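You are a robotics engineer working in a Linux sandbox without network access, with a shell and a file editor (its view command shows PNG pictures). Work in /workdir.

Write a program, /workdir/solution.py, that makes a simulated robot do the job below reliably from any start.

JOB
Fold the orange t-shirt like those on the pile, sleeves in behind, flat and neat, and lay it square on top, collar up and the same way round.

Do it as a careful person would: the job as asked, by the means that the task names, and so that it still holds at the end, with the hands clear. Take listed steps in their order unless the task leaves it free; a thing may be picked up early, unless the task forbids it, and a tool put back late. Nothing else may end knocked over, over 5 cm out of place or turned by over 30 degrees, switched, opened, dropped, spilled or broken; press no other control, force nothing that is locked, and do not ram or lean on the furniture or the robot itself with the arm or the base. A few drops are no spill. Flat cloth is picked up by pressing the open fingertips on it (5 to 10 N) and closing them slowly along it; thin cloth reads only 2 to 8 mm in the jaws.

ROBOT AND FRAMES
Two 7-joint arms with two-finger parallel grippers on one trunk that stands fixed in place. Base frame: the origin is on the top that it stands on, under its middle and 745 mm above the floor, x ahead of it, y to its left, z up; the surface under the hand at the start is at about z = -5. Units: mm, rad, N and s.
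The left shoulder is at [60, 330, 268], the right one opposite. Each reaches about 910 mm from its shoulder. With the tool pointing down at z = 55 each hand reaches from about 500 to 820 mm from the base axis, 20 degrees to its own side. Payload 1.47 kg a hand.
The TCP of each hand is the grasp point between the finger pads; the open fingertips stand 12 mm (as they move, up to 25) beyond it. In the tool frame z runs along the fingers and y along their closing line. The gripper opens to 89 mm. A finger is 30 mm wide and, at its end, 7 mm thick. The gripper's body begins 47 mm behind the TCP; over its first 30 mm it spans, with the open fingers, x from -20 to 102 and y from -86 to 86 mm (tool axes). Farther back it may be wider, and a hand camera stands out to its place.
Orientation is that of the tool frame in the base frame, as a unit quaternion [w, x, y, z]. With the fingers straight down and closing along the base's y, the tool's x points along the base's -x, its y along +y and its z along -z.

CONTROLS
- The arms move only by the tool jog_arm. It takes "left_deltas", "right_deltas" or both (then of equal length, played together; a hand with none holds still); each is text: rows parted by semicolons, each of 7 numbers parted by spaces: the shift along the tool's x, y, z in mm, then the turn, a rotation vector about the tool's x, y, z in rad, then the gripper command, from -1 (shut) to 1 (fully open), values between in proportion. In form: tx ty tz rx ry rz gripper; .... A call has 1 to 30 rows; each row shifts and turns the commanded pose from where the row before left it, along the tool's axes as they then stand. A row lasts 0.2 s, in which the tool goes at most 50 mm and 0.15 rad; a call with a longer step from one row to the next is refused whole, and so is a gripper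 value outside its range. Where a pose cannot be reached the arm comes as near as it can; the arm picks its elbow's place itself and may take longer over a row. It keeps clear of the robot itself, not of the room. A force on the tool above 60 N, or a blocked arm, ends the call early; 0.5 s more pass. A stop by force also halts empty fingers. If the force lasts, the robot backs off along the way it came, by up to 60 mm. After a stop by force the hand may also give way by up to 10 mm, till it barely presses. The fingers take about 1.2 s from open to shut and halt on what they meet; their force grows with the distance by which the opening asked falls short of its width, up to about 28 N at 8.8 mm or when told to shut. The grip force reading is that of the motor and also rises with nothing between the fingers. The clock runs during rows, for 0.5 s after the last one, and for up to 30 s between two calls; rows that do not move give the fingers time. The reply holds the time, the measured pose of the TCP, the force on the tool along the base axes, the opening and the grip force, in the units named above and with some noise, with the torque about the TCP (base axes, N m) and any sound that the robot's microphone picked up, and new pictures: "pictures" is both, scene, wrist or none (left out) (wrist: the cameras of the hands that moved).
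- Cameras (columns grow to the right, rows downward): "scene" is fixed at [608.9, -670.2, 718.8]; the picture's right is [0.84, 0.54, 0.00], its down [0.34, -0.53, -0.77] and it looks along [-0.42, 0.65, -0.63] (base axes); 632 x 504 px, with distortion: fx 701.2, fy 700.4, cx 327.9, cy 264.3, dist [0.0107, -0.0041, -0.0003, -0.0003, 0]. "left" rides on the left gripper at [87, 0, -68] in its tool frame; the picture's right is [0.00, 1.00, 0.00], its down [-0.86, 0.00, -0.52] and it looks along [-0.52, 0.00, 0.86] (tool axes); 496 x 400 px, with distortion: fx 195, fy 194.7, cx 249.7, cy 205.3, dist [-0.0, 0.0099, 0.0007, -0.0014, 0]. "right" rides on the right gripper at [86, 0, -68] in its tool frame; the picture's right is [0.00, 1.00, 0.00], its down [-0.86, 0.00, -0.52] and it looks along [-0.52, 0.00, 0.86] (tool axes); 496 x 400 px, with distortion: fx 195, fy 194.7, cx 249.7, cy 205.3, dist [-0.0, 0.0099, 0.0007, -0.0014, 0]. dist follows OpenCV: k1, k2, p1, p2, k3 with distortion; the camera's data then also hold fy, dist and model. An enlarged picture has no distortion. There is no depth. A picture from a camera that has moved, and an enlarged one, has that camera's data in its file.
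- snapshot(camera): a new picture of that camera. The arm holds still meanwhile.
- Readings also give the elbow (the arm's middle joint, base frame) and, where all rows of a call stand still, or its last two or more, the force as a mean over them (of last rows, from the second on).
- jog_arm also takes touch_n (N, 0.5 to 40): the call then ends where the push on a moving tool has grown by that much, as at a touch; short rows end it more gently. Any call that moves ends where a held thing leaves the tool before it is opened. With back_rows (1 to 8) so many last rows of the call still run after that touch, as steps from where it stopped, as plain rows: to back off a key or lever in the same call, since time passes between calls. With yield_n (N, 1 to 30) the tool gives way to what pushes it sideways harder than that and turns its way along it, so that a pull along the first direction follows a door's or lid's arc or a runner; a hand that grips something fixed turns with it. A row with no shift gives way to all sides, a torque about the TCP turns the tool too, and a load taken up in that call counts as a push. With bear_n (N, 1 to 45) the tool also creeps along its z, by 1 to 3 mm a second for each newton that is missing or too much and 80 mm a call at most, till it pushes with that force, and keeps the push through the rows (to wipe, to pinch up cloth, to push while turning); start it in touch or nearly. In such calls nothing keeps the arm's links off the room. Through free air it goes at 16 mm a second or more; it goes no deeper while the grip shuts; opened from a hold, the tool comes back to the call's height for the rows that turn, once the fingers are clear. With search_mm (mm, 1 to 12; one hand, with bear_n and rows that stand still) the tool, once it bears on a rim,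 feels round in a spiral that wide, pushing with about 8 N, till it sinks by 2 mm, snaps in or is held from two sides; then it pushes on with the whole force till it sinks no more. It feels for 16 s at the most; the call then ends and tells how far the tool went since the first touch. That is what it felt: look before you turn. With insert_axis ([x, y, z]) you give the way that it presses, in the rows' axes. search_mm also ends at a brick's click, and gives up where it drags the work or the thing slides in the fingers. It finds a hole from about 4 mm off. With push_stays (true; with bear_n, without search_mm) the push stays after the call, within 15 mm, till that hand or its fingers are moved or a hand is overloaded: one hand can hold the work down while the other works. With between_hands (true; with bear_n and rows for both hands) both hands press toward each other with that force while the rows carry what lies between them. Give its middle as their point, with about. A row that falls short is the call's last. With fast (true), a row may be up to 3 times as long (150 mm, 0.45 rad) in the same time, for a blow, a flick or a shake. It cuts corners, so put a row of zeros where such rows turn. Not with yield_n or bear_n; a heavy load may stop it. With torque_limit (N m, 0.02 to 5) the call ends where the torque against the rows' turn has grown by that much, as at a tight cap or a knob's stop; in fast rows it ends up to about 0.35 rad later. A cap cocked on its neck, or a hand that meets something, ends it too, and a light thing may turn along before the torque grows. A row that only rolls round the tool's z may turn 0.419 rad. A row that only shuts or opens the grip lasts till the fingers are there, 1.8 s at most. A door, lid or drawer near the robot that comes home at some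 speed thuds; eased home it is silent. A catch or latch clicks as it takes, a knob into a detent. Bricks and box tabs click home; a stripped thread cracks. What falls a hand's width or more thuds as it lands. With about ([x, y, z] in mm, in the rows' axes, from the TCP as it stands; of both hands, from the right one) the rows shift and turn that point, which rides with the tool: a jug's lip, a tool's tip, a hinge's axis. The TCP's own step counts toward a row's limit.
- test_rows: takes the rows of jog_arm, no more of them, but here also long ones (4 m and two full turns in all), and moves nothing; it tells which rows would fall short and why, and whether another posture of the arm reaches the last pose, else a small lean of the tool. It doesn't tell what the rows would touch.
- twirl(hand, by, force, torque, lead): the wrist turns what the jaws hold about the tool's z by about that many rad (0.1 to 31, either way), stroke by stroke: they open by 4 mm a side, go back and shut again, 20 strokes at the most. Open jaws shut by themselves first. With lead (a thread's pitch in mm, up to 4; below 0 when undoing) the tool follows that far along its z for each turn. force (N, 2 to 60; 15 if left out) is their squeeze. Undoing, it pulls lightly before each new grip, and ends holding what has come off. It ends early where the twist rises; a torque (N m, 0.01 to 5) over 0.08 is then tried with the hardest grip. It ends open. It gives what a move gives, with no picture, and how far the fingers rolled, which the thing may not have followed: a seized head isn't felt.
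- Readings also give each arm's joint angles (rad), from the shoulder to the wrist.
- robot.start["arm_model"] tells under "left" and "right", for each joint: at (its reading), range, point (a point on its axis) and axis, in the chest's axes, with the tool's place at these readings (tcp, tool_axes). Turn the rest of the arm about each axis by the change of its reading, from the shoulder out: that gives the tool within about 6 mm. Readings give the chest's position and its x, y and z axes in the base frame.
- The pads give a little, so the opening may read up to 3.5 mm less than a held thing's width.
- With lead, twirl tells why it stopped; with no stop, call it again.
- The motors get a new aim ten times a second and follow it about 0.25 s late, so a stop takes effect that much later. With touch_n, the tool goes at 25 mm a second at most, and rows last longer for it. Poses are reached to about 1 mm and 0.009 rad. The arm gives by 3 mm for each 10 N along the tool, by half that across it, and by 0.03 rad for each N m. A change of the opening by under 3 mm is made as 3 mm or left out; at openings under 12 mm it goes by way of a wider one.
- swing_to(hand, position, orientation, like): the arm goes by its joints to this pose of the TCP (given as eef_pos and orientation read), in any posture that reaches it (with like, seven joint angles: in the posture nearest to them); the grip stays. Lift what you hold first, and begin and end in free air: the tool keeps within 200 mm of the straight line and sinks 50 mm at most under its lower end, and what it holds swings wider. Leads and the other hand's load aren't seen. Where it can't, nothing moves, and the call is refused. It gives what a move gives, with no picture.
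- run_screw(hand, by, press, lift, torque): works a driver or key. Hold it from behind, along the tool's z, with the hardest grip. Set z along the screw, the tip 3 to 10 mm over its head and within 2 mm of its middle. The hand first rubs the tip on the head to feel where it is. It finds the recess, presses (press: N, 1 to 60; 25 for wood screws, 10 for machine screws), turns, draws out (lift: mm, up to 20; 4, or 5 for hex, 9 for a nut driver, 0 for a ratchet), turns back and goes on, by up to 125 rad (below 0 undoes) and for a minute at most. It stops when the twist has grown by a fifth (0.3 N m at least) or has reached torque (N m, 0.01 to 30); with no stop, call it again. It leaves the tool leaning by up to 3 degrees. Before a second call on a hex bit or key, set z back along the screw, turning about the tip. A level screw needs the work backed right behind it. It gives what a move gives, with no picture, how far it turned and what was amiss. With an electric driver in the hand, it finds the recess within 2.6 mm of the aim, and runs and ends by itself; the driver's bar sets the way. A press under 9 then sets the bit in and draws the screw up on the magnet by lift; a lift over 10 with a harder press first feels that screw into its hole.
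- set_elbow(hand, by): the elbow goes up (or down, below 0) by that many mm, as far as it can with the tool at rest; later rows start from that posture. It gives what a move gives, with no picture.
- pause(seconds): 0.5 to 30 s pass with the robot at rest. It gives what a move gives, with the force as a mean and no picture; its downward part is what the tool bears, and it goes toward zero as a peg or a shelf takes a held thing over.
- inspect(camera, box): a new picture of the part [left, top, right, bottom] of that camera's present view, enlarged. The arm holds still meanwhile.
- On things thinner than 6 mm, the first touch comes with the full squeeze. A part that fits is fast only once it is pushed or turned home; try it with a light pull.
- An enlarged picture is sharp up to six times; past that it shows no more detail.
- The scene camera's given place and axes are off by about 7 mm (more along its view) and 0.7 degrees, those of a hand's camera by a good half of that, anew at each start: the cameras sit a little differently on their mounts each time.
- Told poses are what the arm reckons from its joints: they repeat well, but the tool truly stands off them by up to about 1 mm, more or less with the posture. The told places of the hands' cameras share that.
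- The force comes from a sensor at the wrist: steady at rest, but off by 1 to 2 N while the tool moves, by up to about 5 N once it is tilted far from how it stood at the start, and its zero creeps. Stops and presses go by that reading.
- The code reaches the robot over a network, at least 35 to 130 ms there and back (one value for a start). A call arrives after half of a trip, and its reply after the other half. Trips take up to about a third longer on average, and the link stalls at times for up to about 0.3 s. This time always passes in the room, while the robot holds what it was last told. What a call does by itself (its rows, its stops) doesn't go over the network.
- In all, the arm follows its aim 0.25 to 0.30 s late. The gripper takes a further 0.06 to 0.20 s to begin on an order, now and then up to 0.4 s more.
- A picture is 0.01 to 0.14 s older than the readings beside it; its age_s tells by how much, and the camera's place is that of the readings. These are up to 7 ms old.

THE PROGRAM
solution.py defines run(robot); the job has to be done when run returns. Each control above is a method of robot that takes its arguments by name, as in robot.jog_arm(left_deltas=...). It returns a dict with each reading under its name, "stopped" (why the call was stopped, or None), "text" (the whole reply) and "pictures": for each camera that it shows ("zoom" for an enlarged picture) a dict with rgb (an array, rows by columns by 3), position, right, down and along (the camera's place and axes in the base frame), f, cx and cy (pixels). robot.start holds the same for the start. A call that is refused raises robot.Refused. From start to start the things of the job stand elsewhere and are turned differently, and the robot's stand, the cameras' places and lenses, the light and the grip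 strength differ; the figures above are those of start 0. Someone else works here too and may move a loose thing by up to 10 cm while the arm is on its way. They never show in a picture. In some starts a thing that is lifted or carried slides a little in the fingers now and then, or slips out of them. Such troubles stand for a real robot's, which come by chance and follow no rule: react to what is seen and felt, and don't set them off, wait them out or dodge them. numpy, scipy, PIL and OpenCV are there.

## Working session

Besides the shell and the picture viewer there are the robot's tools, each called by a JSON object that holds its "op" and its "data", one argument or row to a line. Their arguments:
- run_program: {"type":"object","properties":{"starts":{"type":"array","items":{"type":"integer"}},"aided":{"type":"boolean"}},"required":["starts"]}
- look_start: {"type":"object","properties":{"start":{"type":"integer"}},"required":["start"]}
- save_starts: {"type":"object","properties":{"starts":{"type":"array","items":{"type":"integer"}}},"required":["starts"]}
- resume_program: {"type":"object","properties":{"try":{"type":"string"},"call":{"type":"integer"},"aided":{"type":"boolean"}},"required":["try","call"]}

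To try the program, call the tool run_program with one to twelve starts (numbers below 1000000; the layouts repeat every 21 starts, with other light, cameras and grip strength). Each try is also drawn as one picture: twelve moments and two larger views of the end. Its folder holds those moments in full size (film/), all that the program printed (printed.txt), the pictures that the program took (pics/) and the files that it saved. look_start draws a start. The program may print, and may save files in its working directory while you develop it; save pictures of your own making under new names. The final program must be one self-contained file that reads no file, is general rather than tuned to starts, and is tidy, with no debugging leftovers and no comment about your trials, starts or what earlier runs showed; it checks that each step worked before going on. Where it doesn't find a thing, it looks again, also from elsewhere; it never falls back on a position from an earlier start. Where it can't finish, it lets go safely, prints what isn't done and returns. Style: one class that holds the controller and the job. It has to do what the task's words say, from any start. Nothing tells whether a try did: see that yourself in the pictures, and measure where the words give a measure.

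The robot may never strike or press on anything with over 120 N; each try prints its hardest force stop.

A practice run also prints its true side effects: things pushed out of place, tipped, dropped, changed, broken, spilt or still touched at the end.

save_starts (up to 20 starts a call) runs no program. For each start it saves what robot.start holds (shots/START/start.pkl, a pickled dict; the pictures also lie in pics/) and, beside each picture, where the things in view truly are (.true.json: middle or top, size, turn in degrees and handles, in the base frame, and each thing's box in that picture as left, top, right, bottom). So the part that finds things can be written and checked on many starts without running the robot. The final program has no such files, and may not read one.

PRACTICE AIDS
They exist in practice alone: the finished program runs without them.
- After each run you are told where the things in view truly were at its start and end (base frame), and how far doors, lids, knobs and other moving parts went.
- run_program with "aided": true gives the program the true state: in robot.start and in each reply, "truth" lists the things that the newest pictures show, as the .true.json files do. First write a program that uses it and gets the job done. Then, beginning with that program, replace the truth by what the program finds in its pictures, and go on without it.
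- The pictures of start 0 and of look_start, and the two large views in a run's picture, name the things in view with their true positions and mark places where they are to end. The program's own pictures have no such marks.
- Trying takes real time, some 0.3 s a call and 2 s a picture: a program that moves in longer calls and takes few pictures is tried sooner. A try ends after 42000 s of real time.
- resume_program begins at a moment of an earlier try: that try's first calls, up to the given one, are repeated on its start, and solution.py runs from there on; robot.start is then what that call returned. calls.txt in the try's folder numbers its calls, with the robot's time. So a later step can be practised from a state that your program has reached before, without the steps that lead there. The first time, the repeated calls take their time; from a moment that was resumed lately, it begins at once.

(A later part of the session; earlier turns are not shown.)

```bash
cd /workdir/dev && for f in mock.py dry.py plan.py why.py show.py balls.py base.py core.py ed.py; do echo "=== $f"; cat $f; done
```

```text
=== mock.py
"""dry run: kinematic stand-in that returns canned pictures"""
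import sys,os,pickle,json,copy,runpy,numpy as np
from scipy.spatial.transform import Rotation as Rot
sys.path.insert(0,'/workdir/dev')
import base
class Mock:
    class Refused(Exception): pass
    def __init__(s,n):
        s.start=pickle.load(open(f'/workdir/shots/{n%21}/start.pkl','rb'))
        s.start['truth']=json.load(open(f'/workdir/shots/{n%21}/pics/000_scene.true.json'))['things']
        s.st=copy.deepcopy(s.start)
        base.truth(s.st)['own_corners']=[[470,100,0],[400,140,0],[400,-100,290],[400,-200,0]] if n<21 else [[470,100,0],[400,140,0],[420,160,0],[400,-200,0]]
        s.k={h:base.Kin(s.start['arm_model'][h],np.array(s.start['chest position'])) for h in base.HANDS};s.q={h:np.array(s.start[h+'_joint angles']) for h in base.HANDS};s.n=0
    def check(s,poses):
        for h,(p,R) in poses.items():
            s.q[h][2]*=0.8;s.q[h],e=s.k[h].ik(p,R,s.q[h]);s.st[h+'_joint angles']=list(s.q[h])
            if e>0.01 and s.cnt()and s.warn!=(s.n,h): s.warn=(s.n,h);print('call',s.n,h,'unreachable',p.round(),s.q[h].round(2))
        g=base.gap(*[base.balls(s.k[h],s.q[h]) for h in base.HANDS])
        if g<0 and s.cnt() and s.warn!=(s.n,'c'): s.warn=(s.n,'c');print('call',s.n,'collision',g,{h:v[0].round() for h,v in poses.items()})
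    warn=None;nw=0
    def cnt(s): s.nw+=1;return s.nw<8
    def R(s,h): q=s.st[h+'_orientation'];return Rot.from_quat([*q[1:],q[0]]).as_matrix()
    def set(s,h,p,R):
        q=Rot.from_matrix(R).as_quat();s.st[h+'_orientation']=[q[3],*q[:3]];s.st[h+'_eef_pos']=list(map(float,p))
        pic=s.st['pictures'][h];pic['position']=p+R@[87,0,-68];pic['right']=R[:,1];pic['down']=R@[-.857,0,-.515];pic['along']=R@[-.515,0,.857]
    def out(s): return copy.deepcopy(s.st)
    def fake(s,own,neck): t=base.truth(s.st);t['own_corners']=own;t['neck']=neck
    def jog_arm(s,**k):
        s.n+=1;tr={}
        for h in('left','right'):
            if h+'_deltas' in k:
                p,R=np.array(s.st[h+'_eef_pos']),s.R(h);rows=k[h+'_deltas'].split(';');assert len(rows)<=30
                for r in rows:
                    v=np.array(r.split(),float);m=3 if k.get('fast') else 1
                    assert np.linalg.norm(v[:3])<=50*m and abs(v[6])<=1,v
                    assert np.linalg.norm(v[3:6])<=.15*m or (np.abs(v[[0,1,2,3,4]]).max()==0 and abs(v[5])<.419),v
                    p=p+R@v[:3];R=R@Rot.from_rotvec(v[3:6]).as_matrix();tr.setdefault(h,[]).append((p,R))
                s.set(h,p,R);s.st[h+'_opening']=max(4.5,(v[6]+1)*44.5)
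        for i in range(len(rows)): s.check({h:t[i] for h,t in tr.items()})
        s.st['t']=round(s.st['t']+.5+.2*len(rows),1);return s.out()
    def swing_to(s,hand,position,orientation,like=None):
        s.n+=1;s.q[hand]=np.array(like)
        s.set(hand,np.array(position),Rot.from_quat([*orientation[1:],orientation[0]]).as_matrix());return s.out()
    def snapshot(s,camera): return s.out()
    def pause(s,seconds): return s.out()
    def inspect(s,camera,box): o=s.out();o['pictures']['zoom']=o['pictures'][camera];return o
if __name__=='__main__':
    for n in sys.argv[1:]:
        os.makedirs(f'/tmp/mock/start{n}',exist_ok=True);os.chdir(f'/tmp/mock/start{n}')
        m=Mock(int(n));runpy.run_path('/workdir/solution.py')['run'](m);print(n,'ok',m.st['t'])
=== dry.py
"""dry run of the job's motions with ideal cloth"""
import sys,os;os.environ['OMP_NUM_THREADS']=os.environ['OPENBLAS_NUM_THREADS']='1';sys.path.insert(0,'/workdir/dev')
from lib import *
import mock,traceback
exec(open('/workdir/solution.py').read())
ROOMS=pickle.load(open('/workdir/runs/rooms.pkl','rb'))
class Dry(Exp):
    def survey(s):
        st=dict(s.state)
        for f in(.8,-.4): s.move({h:[way(w,450,f*w[3],opening=89)] for h,w in st.items()})
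        return [(h,r['pictures'][h]) for r in survey(s.i) for h in HANDS]
    def read_room(s,shots):
        for k in('edges','walls','mount','white','pile','pile_half'): setattr(s,k,ROOMS[s.i][k])
        s.fake=ROOMS[s.i]['heap'];s.up=False
    def move(s,tracks,**k):
        if 'touch_n' in k:
            (h,t),=tracks.items();t[0][2]=0 if t[0][2]<0 else 40;super().move(tracks);raise RuntimeError('touch')
        super().move(tracks,**k)
    def site(s,*a,**k): s.lastsite=super().site(*a,**k);return s.lastsite
    def look(s,places,height=4):
        fr=sys._getframe(2);who=fr.f_code.co_name;L=fr.f_locals;P=np.r_[BLUE[s.i][:2],np.radians(BLUE[s.i][3]+90)]
        if who=='trail_out': s.fake=to_base(s.lastsite,[(0,0),(60,-30),(300,-40),(470,0),(300,50),(60,90),(60,30)])
        elif who=='free_hem': s.fake=to_base(L['site'],[(0,159),(0,-159),(240,-160),(290,-230),(290,230),(240,160)]);s.up=True
        elif who=='turn_over': s.fake=to_base(L['site'],SHIRT[::-1]);s.up=not s.up
        elif who=='fold': s.fake=places;s.up=L['folds']==2
        elif who=='stack' and sys._getframe(1).f_code.co_name=='see_shirt': s.fake=to_base(P,box((109,90)))
        def warmth(shots,centre,half,height):
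            cells=centre+mesh(*[np.linspace(-half,half,500)]*2);w=np.zeros((500,500),np.float32)
            def fill(p,v): cv2.fillPoly(w,[((p-centre+half)*499/2/half).round().astype(np.int32)[:,::-1]],v)
            fill(to_base(P,[(107,87),(-107,87),(-107,-87),(107,-87),(107,-45),(95,0),(107,45)]),-.6);fill(s.fake,1)
            if s.up: fill(centroid(s.fake)+box((20,20)),0)
            return cells,w
        s.warmth=warmth;out=ShirtFolder.look(s,places,height);del s.warmth;return out
def one(n):
    os.makedirs(f'/tmp/mock/start{n}',exist_ok=True);os.chdir(f'/tmp/mock/start{n}')
    m=mock.Mock(n);m.nw=8;s=Dry(Tap(m));s.i=n%21;s.vary(n);t0=time.time()
    s.do_job();print(n,m.st['t'],m.n,round(time.time()-t0),[l.split('room=')[1].split()[0] for l in open('log.txt') if 'HOLD' in l],flush=True)
if __name__=='__main__':
    import multiprocessing as mp
    mp.Pool(2).map(one,list(map(int,sys.argv[1:])) or range(20),1)
=== plan.py
import sys,os;os.environ['OMP_NUM_THREADS']=os.environ['OPENBLAS_NUM_THREADS']='1';sys.path.insert(0,'/workdir/dev')
from lib import *
def room(i):
    s=ShirtFolder.__new__(ShirtFolder);s.__dict__.update(pickle.load(open('/workdir/runs/rooms.pkl','rb'))[i])
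    s.pile=np.r_[BLUE[i][:2],np.radians(BLUE[i][3]+90)];s.pile_half=np.array([110,90.]);return s
def canvas(s):
    im=np.full((280,400,3),255,np.uint8)
    def px(p): p=np.asarray(p);return np.c_[(800-p[:,1])/4,(880-p[:,0])/4].astype(np.int32)
    P=mesh(880-4*np.arange(280.),800-4*np.arange(400.));im[s.clearance(P)<0]=190
    im[(s.walls[:,2]-P@s.walls[:,:2].T).min(-1)<0]=(90,140,90)
    def draw(p,c,closed=True): cv2.polylines(im,[px(p)],closed,c,1,cv2.LINE_AA)
    draw(to_base(s.pile,[(0,0),(110,0)]),(255,0,0))
    return im,draw
def one(i):
    s=room(i);t0=time.time();s.shirt=s.heap
    down=s.folding_site(lay_by_hem);im,draw=canvas(s);R=[];t1=time.time()
    class Stop(Exception):pass
    def th(r,t): R.extend([round(r),list(t)[0]]);draw(list(t.values())[0],(0,0,255),False);raise Stop
    s.take_hold=th
    try:s.free_hem(down)
    except Stop:pass
    up=s.frame;t2=time.time()
    draw(to_base(down,SHIRT),(0,120,255));draw(to_base(up,[(320,220),(0,160),(0,-160),(320,-220)]),(200,0,200),False);draw(s.heap,(0,0,0))
    ends=np.array([(320, 205), (320, -205)]);s.shirt=to_base(down,along_outline(s.shape(3),2))
    pk=fit_box(s.shirt,down[2]+np.pi);r,t=s.tow(*pk);(h,t),=t.items();draw(t,(0,160,0),False);m=max(x[0] for x in s.tow_routes(*pk))
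    for w in t[13:25]: draw(w[:2]+80*unit(w[4:6])+np.outer((110,-110),toward(w[3])),(100,200,100))
    print(i,down.round(1),'clear',round(s.clearance(to_base(down,along_outline(SHIRT,10))).min()),[round(s.assign(lay_by_hem(down))[0])]+[round(s.next_fold(k,down,s.shape(k))[0]) for k in range(3)],'up',[round(s.assign(j)[0]) for j in (next(hang_by_ends(to_base(up,ends),up)),hang_by_hem(up,to_base(up,CORNERS),down))],R,'tow',round(r),h,round(m),round(t[-1,3]-t[0,3],1),'time',round(t1-t0),round(t2-t1),round(time.time()-t2),flush=True)
    return im
if __name__=='__main__':
  import multiprocessing as mp
  L=list(map(int,sys.argv[1:])) or range(20)
  mont(mp.Pool(2).map(one,L,1),'/workdir/dev/m.png',5,labels=list(map(str,L)))
=== why.py
import sys;sys.path.insert(0,'/workdir/dev')
from plan import *
import textwrap,re
src=open('/workdir/src/c_arm.py').read()
b=textwrap.dedent(src[src.index("    def body("):src.index("    @staticmethod\n    def room_between")]).replace("np.min(room, axis=0)","np.array(room)").replace("def body","def body_terms")
exec(b)
def why(s,tr,parts=3):
    N=['roll','strain','lean','table']+['wall']*len(s.walls)+['own','other','foot','bracket','mast','pile'];o=[];B=[]
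    for h,t in tr.items():
        c,R=body_terms(s,h,t,parts);B.append(c)
        o+=[(R[k].min(),f"{h[0]}:{N[k]}@{R[k].argmin()/parts:.1f}") for k in range(len(R))]
    if len(B)==2:
        g=norm(B[0][:,:,None]-B[1][:,None])-RADII[:,None]-RADII;k=np.unravel_index(g.argmin(),g.shape);o.append((g.min(),f"arms{k[1]}-{k[2]}@{k[0]/parts:.1f}"))
    return " ".join(f"{n}={v:.0f}" for v,n in sorted(o)[:4])
def one(i):
    s=room(i);F=s.folding_site(lay_by_hem)
    print(i,F.round(1),'edges',s.edges.round(2).tolist(),'walls',s.walls.round(1).tolist(),*['\n    '+why(s,j[1]) for j in [s.assign(lay_by_hem(F))]+[s.next_fold(k,F,s.shape(k)) for k in range(3)]],flush=True)
if __name__=='__main__':
  import multiprocessing as mp
  mp.Pool(2).map(one,list(map(int,sys.argv[1:])),1)
=== show.py
"""python3 dev/show.py 'glob' cols size : top-down views of saved looks"""
import sys;sys.path.insert(0,'/workdir/dev')
from lib import *
import re
def load(f):
    d=pickle.load(open(f,'rb'));s=ShirtFolder.__new__(ShirtFolder);s.__dict__.update(d['state']);return d,s
def top(f,size=380,half=None,ang=0,centre=None,height=None):
    d,s=load(f);pl=d['places'];c=(pl.min(0)+pl.max(0))/2 if centre is None else centre
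    half=half or np.abs(pl-c).max()+40
    ax=np.linspace(half,-half,size);P=c+turned(mesh(ax,ax),ang)
    cam=camera_of(d['pic'],s.mount[d['hand']])
    px=pixels_of(d['pic'],(at_height(P,s.table_z+(d['height'] if height is None else height))-cam[0])@cam[1].T).astype(np.float32)
    im=cv2.remap(np.ascontiguousarray(d['pic']['rgb'][...,::-1]),px,None,cv2.INTER_LINEAR)
    def topx(p): return ((half-turned(np.asarray(p,float)-c,-ang))[:,::-1]*(size-1)/2/half).round().astype(np.int32)
    cv2.line(im,(5,size-5),(5+int(100*size/2/half),size-5),(255,0,0),2)
    return im,topx,d,s
def files(pat):
    return sorted(sum((glob.glob('/workdir/runs/'+p+'*.pkl') for p in pat.split(',')),[]),key=lambda f:[int(x) for x in re.findall(r'\d+',f)])
def label(f): return re.sub(r'.*start(\d+)/(.*).pkl',r'\1 \2',f)
if __name__=='__main__':
    F=files(sys.argv[1]);size=int(sys.argv[3]);half=float(sys.argv[4]) if len(sys.argv)>4 else None
    mont([top(f,size,half)[0] for f in F],'/workdir/dev/m.png',int(sys.argv[2]),labels=[label(f) for f in F])
=== balls.py
import sys;sys.path.insert(0,'/workdir/dev')
from lib import *
import base
# from joint, to joint, share, axis joint, inward, radius
ARM=[(1,2,0,1,0,55),(1,2,0,1,75,55),(1,2,.25,1,80,50),(1,2,.45,1,40,55),(1,2,.7,1,0,50),(1,2,.9,3,20,50),(3,4,0,3,10,55),(3,4,0,3,-60,50),(3,4,.25,3,-40,55),(3,4,.5,5,0,48),(3,4,.75,5,45,42),(3,4,1,5,45,45),(3,4,1,5,-10,45)]
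ims=[];L=[]
def over(st,r,pic,Z,crop=None):
    im=cv2.resize(pic['rgb'][...,::-1].copy(),None,fx=Z,fy=Z)
    for h in HANDS:
        K=base.Kin(st['arm_model'][h],np.array(st['chest position']));_,_,P,A=K.fk(np.array(r[h+'_joint angles']));sg=-1 if h=='left' else 1
        for k,(a,b,f,j,l,R) in enumerate(ARM):
            C=P[a]+f*(P[b]-P[a])+sg*l*A[j];d=(C-pic['position'])@pic['along']
            if d>200: q=tuple(int(v) for v in Z*base.project(pic,C));cv2.circle(im,q,int(R*Z*pic['f']/d),(0,0,255),1);cv2.putText(im,str(k),q,0,.4,(255,0,0))
    return cv2.resize(im,(660,530))
if __name__=='__main__':
  for n in(5,7,11,18,8,16):
    st=pickle.load(open(f'/workdir/shots/{n}/start.pkl','rb'));ims.append(over(st,st,st['pictures']['scene'],1.05));L.append(str(n))
  mont(ims,'/workdir/dev/m.png',3,labels=L)
=== base.py
import time, pickle
import numpy as np, cv2
from scipy.spatial.transform import Rotation as Rot
HANDS=("left","right")
def tool(yaw, pitch=0.0):
    """tool x points along yaw (camera on that side); pitch>0 swings the fingers toward tool x"""
    c,s=np.cos(yaw),np.sin(yaw)
    R=np.array([[c,s,0],[s,-c,0],[0,0,-1.]])
    return R@Rot.from_rotvec([0,pitch,0]).as_matrix()
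class Base:
    def __init__(s,robot):
        s.r=robot; s.last=robot.start; s.t0=time.time()
        s.grip={h:(1.0 if s.last[h+"_opening"]>60 else -1.0) for h in HANDS}
        s.n=0
    def pose(s,h):
        q=s.last[h+"_orientation"]
        return np.array(s.last[h+"_eef_pos"],float),Rot.from_quat([q[1],q[2],q[3],q[0]]).as_matrix()
    def log(s,m):
        l=s.last
        print(f"[{time.time()-s.t0:.0f}s t={l['t']}] {m} stop={l['stopped']} L={l['left_eef_pos']} o={l['left_opening']} F={l['left_contact_force']} R={l['right_eef_pos']} o={l['right_opening']} F={l['right_contact_force']}",flush=True)
    def call(s,name,**kw):
        r=getattr(s.r,name)(**kw)
        if "left_eef_pos" in r: s.last=r
        return r
    def play(s,paths,**kw):
        """paths: hand -> list of (pos,R,grip), one per row"""
        n=len(next(iter(paths.values())))
        for a in range(0,n,30):
            args={}
            for h,path in paths.items():
                p,R=s.pose(h) if a==0 else path[a-1][:2]
                rows=[]
                for q,Q,g in path[a:a+30]:
                    rows.append(" ".join(f"{v:.4f}" for v in [*(R.T@(q-p)),*Rot.from_matrix(R.T@Q).as_rotvec(),g]))
                    p,R=q,Q; s.grip[h]=g
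                args[h+"_deltas"]=";".join(rows)
            r=s.call("jog_arm",**args,**kw)
            if r["stopped"]: break
        return r
    def move(s,step=48,turn=0.145,**kw):
        """left=[(pos,R,grip),...] waypoints; None keeps"""
        ways={h:kw.pop(h) for h in HANDS if h in kw}
        ways={h:(w if isinstance(w,list) else [w]) for h,w in ways.items()}
        cur={h:(*s.pose(h),s.grip[h]) for h in ways}
        paths={h:[] for h in ways}
        for k in range(len(next(iter(ways.values())))):
            nxt={};n=1
            for h in ways:
                w=tuple(ways[h][k])+(None,None,None)
                p,R,g=[c if v is None else v for v,c in zip(w,cur[h])]
                nxt[h]=(np.array(p,float),R,g)
                n=max(n,np.linalg.norm(nxt[h][0]-cur[h][0])/step,Rot.from_matrix(cur[h][1].T@R).magnitude()/turn)
            n=int(np.ceil(n))
            for h in ways:
                (p0,R0,g0),(p1,R1,g1)=cur[h],nxt[h]
                rv=Rot.from_matrix(R0.T@R1).as_rotvec()
                for i in range(1,n+1):
                    f=i/n
                    paths[h].append((p0+f*(p1-p0),R0@Rot.from_rotvec(f*rv).as_matrix(),g1))
            cur=nxt
        return s.play(paths,**kw)
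    def save(s,name,r):
        pickle.dump(r,open(f"{name}.pkl","wb"))

class Kin:
    def __init__(s,model,chest):
        s.at=np.array(model["at"]); s.rng=np.array(model["range"])
        s.pt=np.array(model["point"])+chest; s.ax=np.array(model["axis"]); s.ax/=np.linalg.norm(s.ax,axis=1)[:,None]
        s.tcp=np.array(model["tcp"])+chest; s.R=np.array(model["tool_axes"]).T
    def fk(s,q):
        R=np.eye(3);t=np.zeros(3);P=[];A=[]
        for i in range(7):
            P.append(R@s.pt[i]+t);A.append(R@s.ax[i])
            Q=cv2.Rodrigues(s.ax[i]*(q[i]-s.at[i]))[0]
            t=t+R@(s.pt[i]-Q@s.pt[i]);R=R@Q
        return R@s.tcp+t,R@s.R,np.array(P),np.array(A)
    def ik(s,p,R,q=None):
        p=np.array(p,float)
        az=np.arctan2(p[1]-s.pt[0][1],p[0]-s.pt[0][0])
        yaw=np.arctan2(R[1,0],R[0,0])
        sg=np.sign(s.ax[0][2])
        if q is None: q=np.array([sg*az,-0.2,0,1.9,0,1.3,sg*((az-yaw+np.pi)%(2*np.pi)-np.pi)])
        q=np.array(q,float)
        for it in range(60):
            p0,R0,P,A=s.fk(q)
            e=np.r_[(p-p0)/300,cv2.Rodrigues(R@R0.T)[0].ravel()]
            if np.abs(e).max()<1e-3: break
            J=np.vstack([np.cross(A,p0-P).T/300,A.T]);J[:,2]*=0.0
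            d=J.T@np.linalg.solve(J@J.T+1e-3*np.eye(6),e)
            q=np.clip(q+d*min(1,0.4/np.abs(d).max()),s.rng[:,0]+0.05,s.rng[:,1]-0.05)
        return q,np.abs(e).max()
def quat(R):
    q=Rot.from_matrix(R).as_quat(); return [float(q[3]),*map(float,q[:3])]
def swing(b,h,p,R):
    k=b.kin[h]; q,e=k.ik(p,R)
    return b.call("swing_to",hand=h,position=[float(v) for v in p],orientation=quat(R),like=[float(v) for v in q])
def project(pic,P):
    P=np.asarray(P,float)-pic["position"]
    z=P@pic["along"]; zz=np.maximum(z,1e-3)
    x=P@pic["right"]/zz;y=P@pic["down"]/zz
    if "dist" in pic:
        k1,k2,p1,p2,k3=pic["dist"];r=np.minimum(x*x+y*y,4)
        g=1+r*(k1+r*(k2+r*k3))
        x,y=x*g+2*p1*x*y+p2*(r+2*x*x),y*g+p1*(r+2*y*y)+2*p2*x*y
    return np.stack([np.where(z>1,pic["f"]*x+pic["cx"],-1e4),pic.get("fy",pic["f"])*y+pic["cy"]],-1)
def ortho(pic,z,x0=-150,x1=900,y0=-900,y1=900,res=2):
    X,Y=np.meshgrid(np.arange(x1,x0,-res),np.arange(y1,y0,-res),indexing="ij")
    uv=project(pic,np.stack([X,Y,X*0+z],-1)).astype(np.float32)
    return cv2.remap(pic["rgb"],uv[...,0],uv[...,1],cv2.INTER_LINEAR)
def mk(robot):
    b=Base(robot)
    s=robot.start if "arm_model" in robot.start else pickle.load(open('/workdir/shots/0/start.pkl','rb'))
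    b.kin={h:Kin(s["arm_model"][h],np.array(s["chest position"])) for h in HANDS}
    return b
def truth(r):
    for t in r.get("truth",[]):
        if t["name"].startswith("orange"): return t
def tstr(r):
    t=truth(r)
    return None if t is None else f"own={np.array(t['own_corners']).astype(int).tolist()} neck={np.array(t['neck']).astype(int).tolist()} open={t['lies_open']} top={t['top_z']}"
def aim(pos,target,up=(0,0,1)):
    """tool pose whose camera at pos looks at target; picture's top toward up"""
    a=np.array(target,float)-pos;a/=np.linalg.norm(a)
    d=-(np.array(up,float)-a*(a@up));d/=np.linalg.norm(d)
    r=np.cross(d,a)
    C=np.array([[0,1,0],[-0.857,0,-0.515],[-0.515,0,0.857]])
    R=np.array([r,d,a]).T@C
    U,_,V=np.linalg.svd(R);R=U@V
    return np.array(pos,float)-R@[87,0,-68],R
def _log(s,m):
    l=s.last
    f=lambda v:" ".join(f"{x:.0f}" for x in v)
    sh=[x for x in l["text"].split("\n") if "out of reach" in x]
    s.lines=getattr(s,"lines",None) or open("log.txt","w")
    print(f"[{time.time()-s.t0:.0f}s t={l['t']}] {m} {l['stopped'] or ''} L={f(l['left_eef_pos'])} o={l['left_opening']} F={l['left_contact_force']} R={f(l['right_eef_pos'])} o={l['right_opening']} F={l['right_contact_force']} {sh or ''}",file=s.lines,flush=True)
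Base.log=_log
def gv(mm): return mm/44.5-1
def wrap(a,c=0.0,p=np.pi): return (a-c+p/2)%p-p/2+c
def pinch(b,z0,spots,op=44,force=6,high=110,tag="pinch"):
    """spots: hand->(xy,yaw)"""
    b.move(**{h:[([*p,z0+high],tool(y),gv(op)),([*p,z0+38],)] for h,(p,y) in spots.items()})
    b.move(**{h:[(None,None,gv(op))]*3+[(None,None,-1)] for h in spots},bear_n=force); b.log(tag)
def top(b,h,c,z0,name,half=330,H=560):
    p,R=aim([c[0],c[1],H],[c[0]-90,c[1],0],up=(1,0,0))
    o="left" if h=="right" else "right"
    sg=1 if h=="left" else -1
    b.move(**{h:(p,R,1),o:([330,-sg*420,330],tool(0),1)})
    pic=b.call("snapshot",camera=h)
    uv=project(pic["pictures"][h],[[c[0]+i*half*.85,c[1]+j*half,z0] for i in(-1,1) for j in(-1,1)])
    box=np.r_[np.maximum(uv.min(0),0),np.minimum(uv.max(0),[495,399])].astype(int).tolist()
    r=b.call("inspect",camera=h,box=box); r["z0"]=z0;r["wide"]=pic; b.save(name,r)
    b.log(name+" "+str(tstr(pic)))
    return r
HANDBALLS=np.array([[0,0,0,25],[0,45,-45,40],[0,-45,-45,40],[0,0,-100,62],[88,0,-80,32],[0,0,-165,55]],float)
def balls(k,q):
    p,R,P,A=k.fk(q)
    out=[np.c_[p+HANDBALLS[:,:3]@R.T,HANDBALLS[:,3]]]
    for a,b,r in((P[1],P[3],70),(P[3],P[5],62),(P[5],p-R[:,2]*200,58)):
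        f=np.linspace(0,1,5)[:,None];out.append(np.c_[a+f*(b-a),np.full(5,r)])
    return np.vstack(out)
def gap(a,b): return (np.linalg.norm(a[:,None,:3]-b[None,:,:3],axis=2)-a[:,None,3]-b[None,:,3]).min()
def lean(h,p,yaw,a):
    """fingers swung outward from the shoulder by a"""
    d=np.array([p[0]-60,p[1]-(330 if h=="left" else -330),0.]);d/=np.linalg.norm(d)
    return Rot.from_rotvec(np.cross(d,[0,0,1])*a).as_matrix()@tool(yaw)
_play=Base.play
def play(s,paths,**kw):
    r=_play(s,paths,**kw)
    if "out of reach" in r["text"] or (r["stopped"] and "touch_n" not in kw):
        s.log("ABORT"); raise SystemExit
    return r
Base.play=play
=== core.py
import time, pickle, os
import numpy as np, cv2
from scipy.spatial.transform import Rotation
from base import Kin, balls, gap, project, ortho, truth, tstr, quat, wrap
HANDS=("left","right")
SIDE={"left":1,"right":-1}
OTHER={"left":"right","right":"left"}
def tilt_matrix(t):
    return cv2.Rodrigues(np.array([t[1],-t[0],0.0]))[0]
def tool(yaw,tilt=(0,0)):
    c,s=np.cos(yaw),np.sin(yaw)
    return tilt_matrix(tilt)@np.array([[c,s,0],[s,-c,0],[0,0,-1.]])
def unit(v): v=np.asarray(v,float); return v/max(np.linalg.norm(v),1e-9)
def ang(v): return float(np.arctan2(v[1],v[0]))
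def dirv(a): return np.array([np.cos(a),np.sin(a)])
def W(p=None,z=None,yaw=None,tilt=None,grip=None):
    """waypoint as x y z yaw tiltx tilty opening; nan keeps"""
    w=np.full(7,np.nan)
    if p is not None: w[:len(p)]=p
    if z is not None: w[2]=z
    if yaw is not None: w[3]=yaw
    if tilt is not None: w[4:6]=tilt
    if grip is not None: w[6]=grip
    return w
class Abort(Exception): pass
class Core:
    def __init__(s,robot):
        s.r=robot; s.last=robot.start; s.t0=time.time(); s.out=open("log.txt","w")
        st=robot.start if "arm_model" in robot.start else pickle.load(open('/workdir/shots/0/start.pkl','rb'))
        s.kin={h:Kin(st["arm_model"][h],np.array(st["chest position"])) for h in HANDS}
        s.state={h:s.read(h) for h in HANDS}
    def pose(s,h):
        q=s.last[h+"_orientation"]
        return np.array(s.last[h+"_eef_pos"],float),Rotation.from_quat([*q[1:],q[0]]).as_matrix()
    def tip(s,h):
        p,R=s.pose(h); return p+25*R[:,2],R
    def radial(s,h,p): return unit(np.array(p[:2])-s.kin[h].pt[0][:2])
    def read(s,h):
        p,R=s.pose(h)
        tilt=unit(R[:2,2])*np.arccos(np.clip(-R[2,2],-1,1))
        yaw=ang((tilt_matrix(tilt).T@R)[:,0])
        yaw=wrap(yaw,ang(s.radial(h,p))+SIDE[h]*s.last[h+"_joint angles"][6],2*np.pi)
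        o=s.last[h+"_opening"]
        return np.r_[p+25*R[:,2],yaw,tilt,o if o>30 else 0]
    def log(s,m):
        l=s.last; f=lambda v:" ".join(f"{x:.0f}" for x in v); g=lambda v:" ".join(f"{x:.1f}" for x in v)
        sh=[x[x.find("("):] for x in l["text"].split("\n") if "out of reach" in x]
        print(f"[{time.time()-s.t0:.0f}s t={l['t']}] {m} {(l['stopped'] or '').split(';')[0]} L={f(l['left_eef_pos'])} o={l['left_opening']} F={g(l['left_contact_force'])} R={f(l['right_eef_pos'])} o={l['right_opening']} F={g(l['right_contact_force'])} {sh or ''}",file=s.out,flush=True)
    def call(s,name,**kw):
        r=getattr(s.r,name)(**kw)
        if "left_eef_pos" in r: s.last=r
        return r
    def save(s,name,r): pickle.dump(r,open(f"{name}.pkl","wb"))
    def orient(s,h,w):
        S=s.kin[h].pt[1]; u=s.radial(h,w)
        extra=np.linspace(-1.6,1.6,321)
        t=w[4:6]+extra[:,None]*u
        rot=Rotation.from_rotvec(np.c_[t[:,1],-t[:,0],0*extra])
        F=w[:3]+rot.apply([0,0,272.])-S
        out=np.c_[F[:,:2],0*extra]; out/=np.linalg.norm(out,axis=1)[:,None]
        Wr=F-76*rot.apply(out)
        d=np.linalg.norm(Wr,axis=1); r=np.einsum("ij,ij->i",Wr,out)
        bad=np.maximum(np.maximum(165-d,d-622),110-r).clip(0)
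        return tool(w[3],t[np.argmin(np.abs(extra)+bad)])
    def rows(s,ways,step=45,turn=0.14,start=None):
        cur={h:(start or s.state)[h] for h in ways}; paths={h:[] for h in ways}
        prev={h:(s.tip(h) if start is None else (cur[h][:3],s.orient(h,cur[h]))) for h in ways}
        for k in range(len(next(iter(ways.values())))):
            nxt={h:np.where(np.isnan(ways[h][k]),cur[h],ways[h][k]) for h in ways}
            f=np.linspace(0,1,9)[1:]; cost=np.full(8,1e-6); knots={}
            for h in ways:
                ws=cur[h]+f[:,None]*(nxt[h]-cur[h])
                P=np.vstack([prev[h][0],ws[:,:3]]); R=Rotation.from_matrix([prev[h][1]]+[s.orient(h,w) for w in ws])
                cost=np.maximum(cost,np.maximum(np.linalg.norm(np.diff(P,axis=0),axis=1)/step,(R[:-1].inv()*R[1:]).magnitude()/turn))
                knots[h]=P,R
            c=np.r_[0,np.cumsum(cost)]; at=np.linspace(0,c[-1],int(np.ceil(c[-1]))+1)[1:]
            from scipy.spatial.transform import Slerp
            for h,(P,R) in knots.items():
                for p,Q in zip(np.stack([np.interp(at,c,P[:,i]) for i in range(3)],1),Slerp(c,R)(at).as_matrix()): paths[h].append((p-25*Q[:,2],Q,nxt[h][6]))
                prev[h]=(p,Q)
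            cur=nxt
        return paths,cur
    def move(s,step=45,turn=0.14,**kw):
        ways={h:kw.pop(h) for h in HANDS if h in kw}
        ways={h:(w if isinstance(w,list) else [w]) for h,w in ways.items()}
        paths,end=s.rows(ways,step,turn)
        n=len(next(iter(paths.values())))
        for a in range(0,n,30):
            args={}
            for h,path in paths.items():
                p,R=s.pose(h) if a==0 else path[a-1][:2]
                rows=[]
                for q,Q,g in path[a:a+30]:
                    rows.append(" ".join(f"{v:.4f}" for v in [*(R.T@(q-p)),*Rotation.from_matrix(R.T@Q).as_rotvec(),min(1,g/44.5-1)]))
                    p,R=q,Q
                args[h+"_deltas"]=";".join(rows)
            r=s.call("jog_arm",**args,**kw)
            if "out of reach" in r["text"] or (r["stopped"] and "touch_n" not in kw):
                s.log("ABORT "+str([r[h+"_joint angles"] for h in HANDS])); raise Abort
            if r["stopped"]: break
        for h in ways:
            s.state[h]=end[h].copy()
            if "touch_n" in kw or "bear_n" in kw: s.state[h][:3]=s.tip(h)[0]
        return r
    def swing(s,h,w):
        w=np.where(np.isnan(w),s.state[h],w); R=s.orient(h,w); p=w[:3]-25*R[:,2]; q,e=s.kin[h].ik(p,R)
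        s.call("swing_to",hand=h,position=[float(v) for v in p],orientation=quat(R),like=[float(v) for v in q]); s.state[h]=w
    def pinch(s,spots,op=44,force=6,high=80,tag="pinch",low=10,**kw):
        s.move(**{h:[W(p,s.z0+high,y,(0,0),op),W(z=s.z0+low)] for h,(p,y) in spots.items()})
        s.move(**{h:[W()]*3+[W(grip=0)] for h in spots},bear_n=force,**kw); s.log(tag)
    def top(s,h,c,name,half=320,park=True,H=450):
        o=OTHER[h]
        ways={h:W([c[0]-60,c[1]],H,0,(0.38,0),89)}
        if park: ways[o]=W([330,SIDE[o]*400,300],yaw=0,tilt=(0,0),grip=89)
        s.move(**ways)
        pic=s.call("snapshot",camera=h)
        uv=project(pic["pictures"][h],[[c[0]+i*half*.85,c[1]+j*half,s.z0] for i in(-1,1) for j in(-1,1)])
        box=np.r_[np.maximum(uv.min(0),0),np.minimum(uv.max(0),[495,399])].astype(int).tolist()
        r=s.call("inspect",camera=h,box=box); r["z0"]=s.z0;r["wide"]=pic; s.save(name,r)
        s.log(name+" "+str(tstr(pic)))
        return pic
    def clearance(s,ws):
        B=[]
        for h in HANDS:
            R=s.orient(h,ws[h]); q,e=s.kin[h].ik(ws[h][:3]-25*R[:,2],R)
            if e>0.01: return -999
            B.append(balls(s.kin[h],q))
        return gap(*B)
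    def az(s,h,p): return ang(s.radial(h,p))
=== ed.py
def sub(f,a,b):
    f='/workdir/'+f;s=open(f).read();assert a in s,a;open(f,'w').write(s.replace(a,b))
def span(f,a,b,new):
    f='/workdir/'+f;s=open(f).read();i=s.index(a);j=s.index(b,i+1) if b else len(s);open(f,'w').write(s[:i]+new+s[j:])
```

```bash
cd /workdir/dev && for f in rows.py fin.py lib.py mont.py; do echo "=== $f"; cat $f; done; ls ../runs | tail -30; ls ../runs/044*
```

```text
=== rows.py
"""python3 dev/rows.py RUN size half names [starts]: one row per start"""
import sys;sys.path.insert(0,'/workdir/dev')
from show import *
run,size,half,names=sys.argv[1],int(sys.argv[2]),float(sys.argv[3]) or None,sys.argv[4].split(',')
R=[]
for n in sys.argv[5:] or sorted((d.split('start')[-1] for d in glob.glob(f'/workdir/runs/{run}_start*')),key=int):
    F=files(','.join(f'{run}_start{n}/*{x}' for x in names))
    if F: R.append(F)
w=max(map(len,R));ims=[];L=[]
for F in R:
    ims+=[top(f,size,half)[0] for f in F]+[np.zeros((size,size,3),np.uint8)]*(w-len(F));L+=[label(f) for f in F]+['']*(w-len(F))
mont(ims,'/workdir/dev/m.png',w*max(1,2000//(w*size)),labels=L)
=== fin.py
"""final views in the pile's true frame"""
import sys;sys.path.insert(0,'/workdir/dev')
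from show import *
def fin(f,size=400):
    n=int(re.findall(r'start(\d+)',f)[0]);b=BLUE[n%21];fr=np.r_[b[:2],np.radians(b[3]+90)]
    im,px,d,s=top(f,size,170,fr[2],fr[:2],55)
    cv2.polylines(im,[px(to_base(fr,box((114.5,94.5))))],True,(255,255,255),1)
    for t in d['truth'] or []:
        if t['name'].startswith('orange'): cv2.putText(im,f"th {t['top_z']-b[2]-10.5:.0f} {t.get('size')}",(100,size-8),0,.5,(0,0,0),1)
    return im
if __name__=='__main__':
    F=files(sys.argv[1]);mont([fin(f) for f in F]+[cv2.resize(cv2.imread(g),(400,320)) for g in sys.argv[2:]],'/workdir/dev/m.png',5,labels=[f.split('/')[-2][:4]+label(f) for f in F]+[g[5:] for g in sys.argv[2:]])
=== lib.py
import sys,glob,pickle,time,json;sys.path.insert(0,'/workdir/dev')
from mont import mont
import numpy as np,cv2
exec("".join(open(f).read() for f in sorted(glob.glob('/workdir/src/[a-y]_*.py'))))
np.set_printoptions(precision=2,suppress=True,linewidth=170)
def survey(i): return pickle.load(open(glob.glob(f'/workdir/runs/02[01]_start{i}/survey.pkl')[0],'rb'))
class R0:
    class Refused(Exception): pass
    def __init__(s,st): s.start=st
BLUE={0:(241,-515,27,-67),1:(278,181,30,96),2:(429,-591,22,-36),3:(309,326,31,117),4:(256,-481,23,-92),5:(474,326,30,53),6:(487,-557,27,-73),7:(462,403,30,84),8:(317,396,26,100),9:(277,-471,30,-102),10:(300,305,24,130),11:(349,539,29,96),12:(238,121,28,92),13:(351,439,22,99),14:(394,403,24,75),15:(443,-270,31,-24),16:(62,-570,25,-103),17:(369,-346,23,-97),18:(178,-85,22,-98),19:(286,157,27,116)}
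=== mont.py
import sys,cv2,numpy as np
def mont(files,out,cols,w=None,labels=None):
    ims=[cv2.imread(f) if isinstance(f,str) else f for f in files]
    if w: ims=[cv2.resize(i,(w,int(i.shape[0]*w/i.shape[1])),interpolation=cv2.INTER_AREA) for i in ims]
    H=max(i.shape[0] for i in ims);W=max(i.shape[1] for i in ims)
    rows=(len(ims)+cols-1)//cols
    o=np.zeros((rows*H,cols*W,3),np.uint8)
    for k,i in enumerate(ims):
        y,x=k//cols*H,k%cols*W
        o[y:y+i.shape[0],x:x+i.shape[1]]=i
        lab=labels[k] if labels else (files[k].split('/')[-1][:-4] if isinstance(files[k],str) else '')
        cv2.putText(o,lab,(x+3,y+14),0,0.5,(0,0,0),3);cv2.putText(o,lab,(x+3,y+14),0,0.5,(0,255,255),1)
    cv2.imwrite(out,o)
if __name__=='__main__':
    mont(sys.argv[4:],sys.argv[1],int(sys.argv[2]),int(sys.argv[3]))
031_start4
032_start4
033_start4
034_start4
035_start4
036_start9
037_start4
038_start4
039_start4
040_start4
041_start0
041_start4
042_start0
042_start4
043_start126
043_start127
043_start128
043_start129
043_start130
043_start132
043_start133
043_start134
043_start135
043_start137
043_start139
043_start143
044_start30
044_start9
piles.pkl
rooms.pkl
../runs/044_start30:
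calls.txt
data.pkl
film
film.png
log.txt
pics
printed.txt
solution.py

../runs/044_start9:
calls.txt
data.pkl
film
film.png
log.txt
pics
printed.txt
solution.py
```

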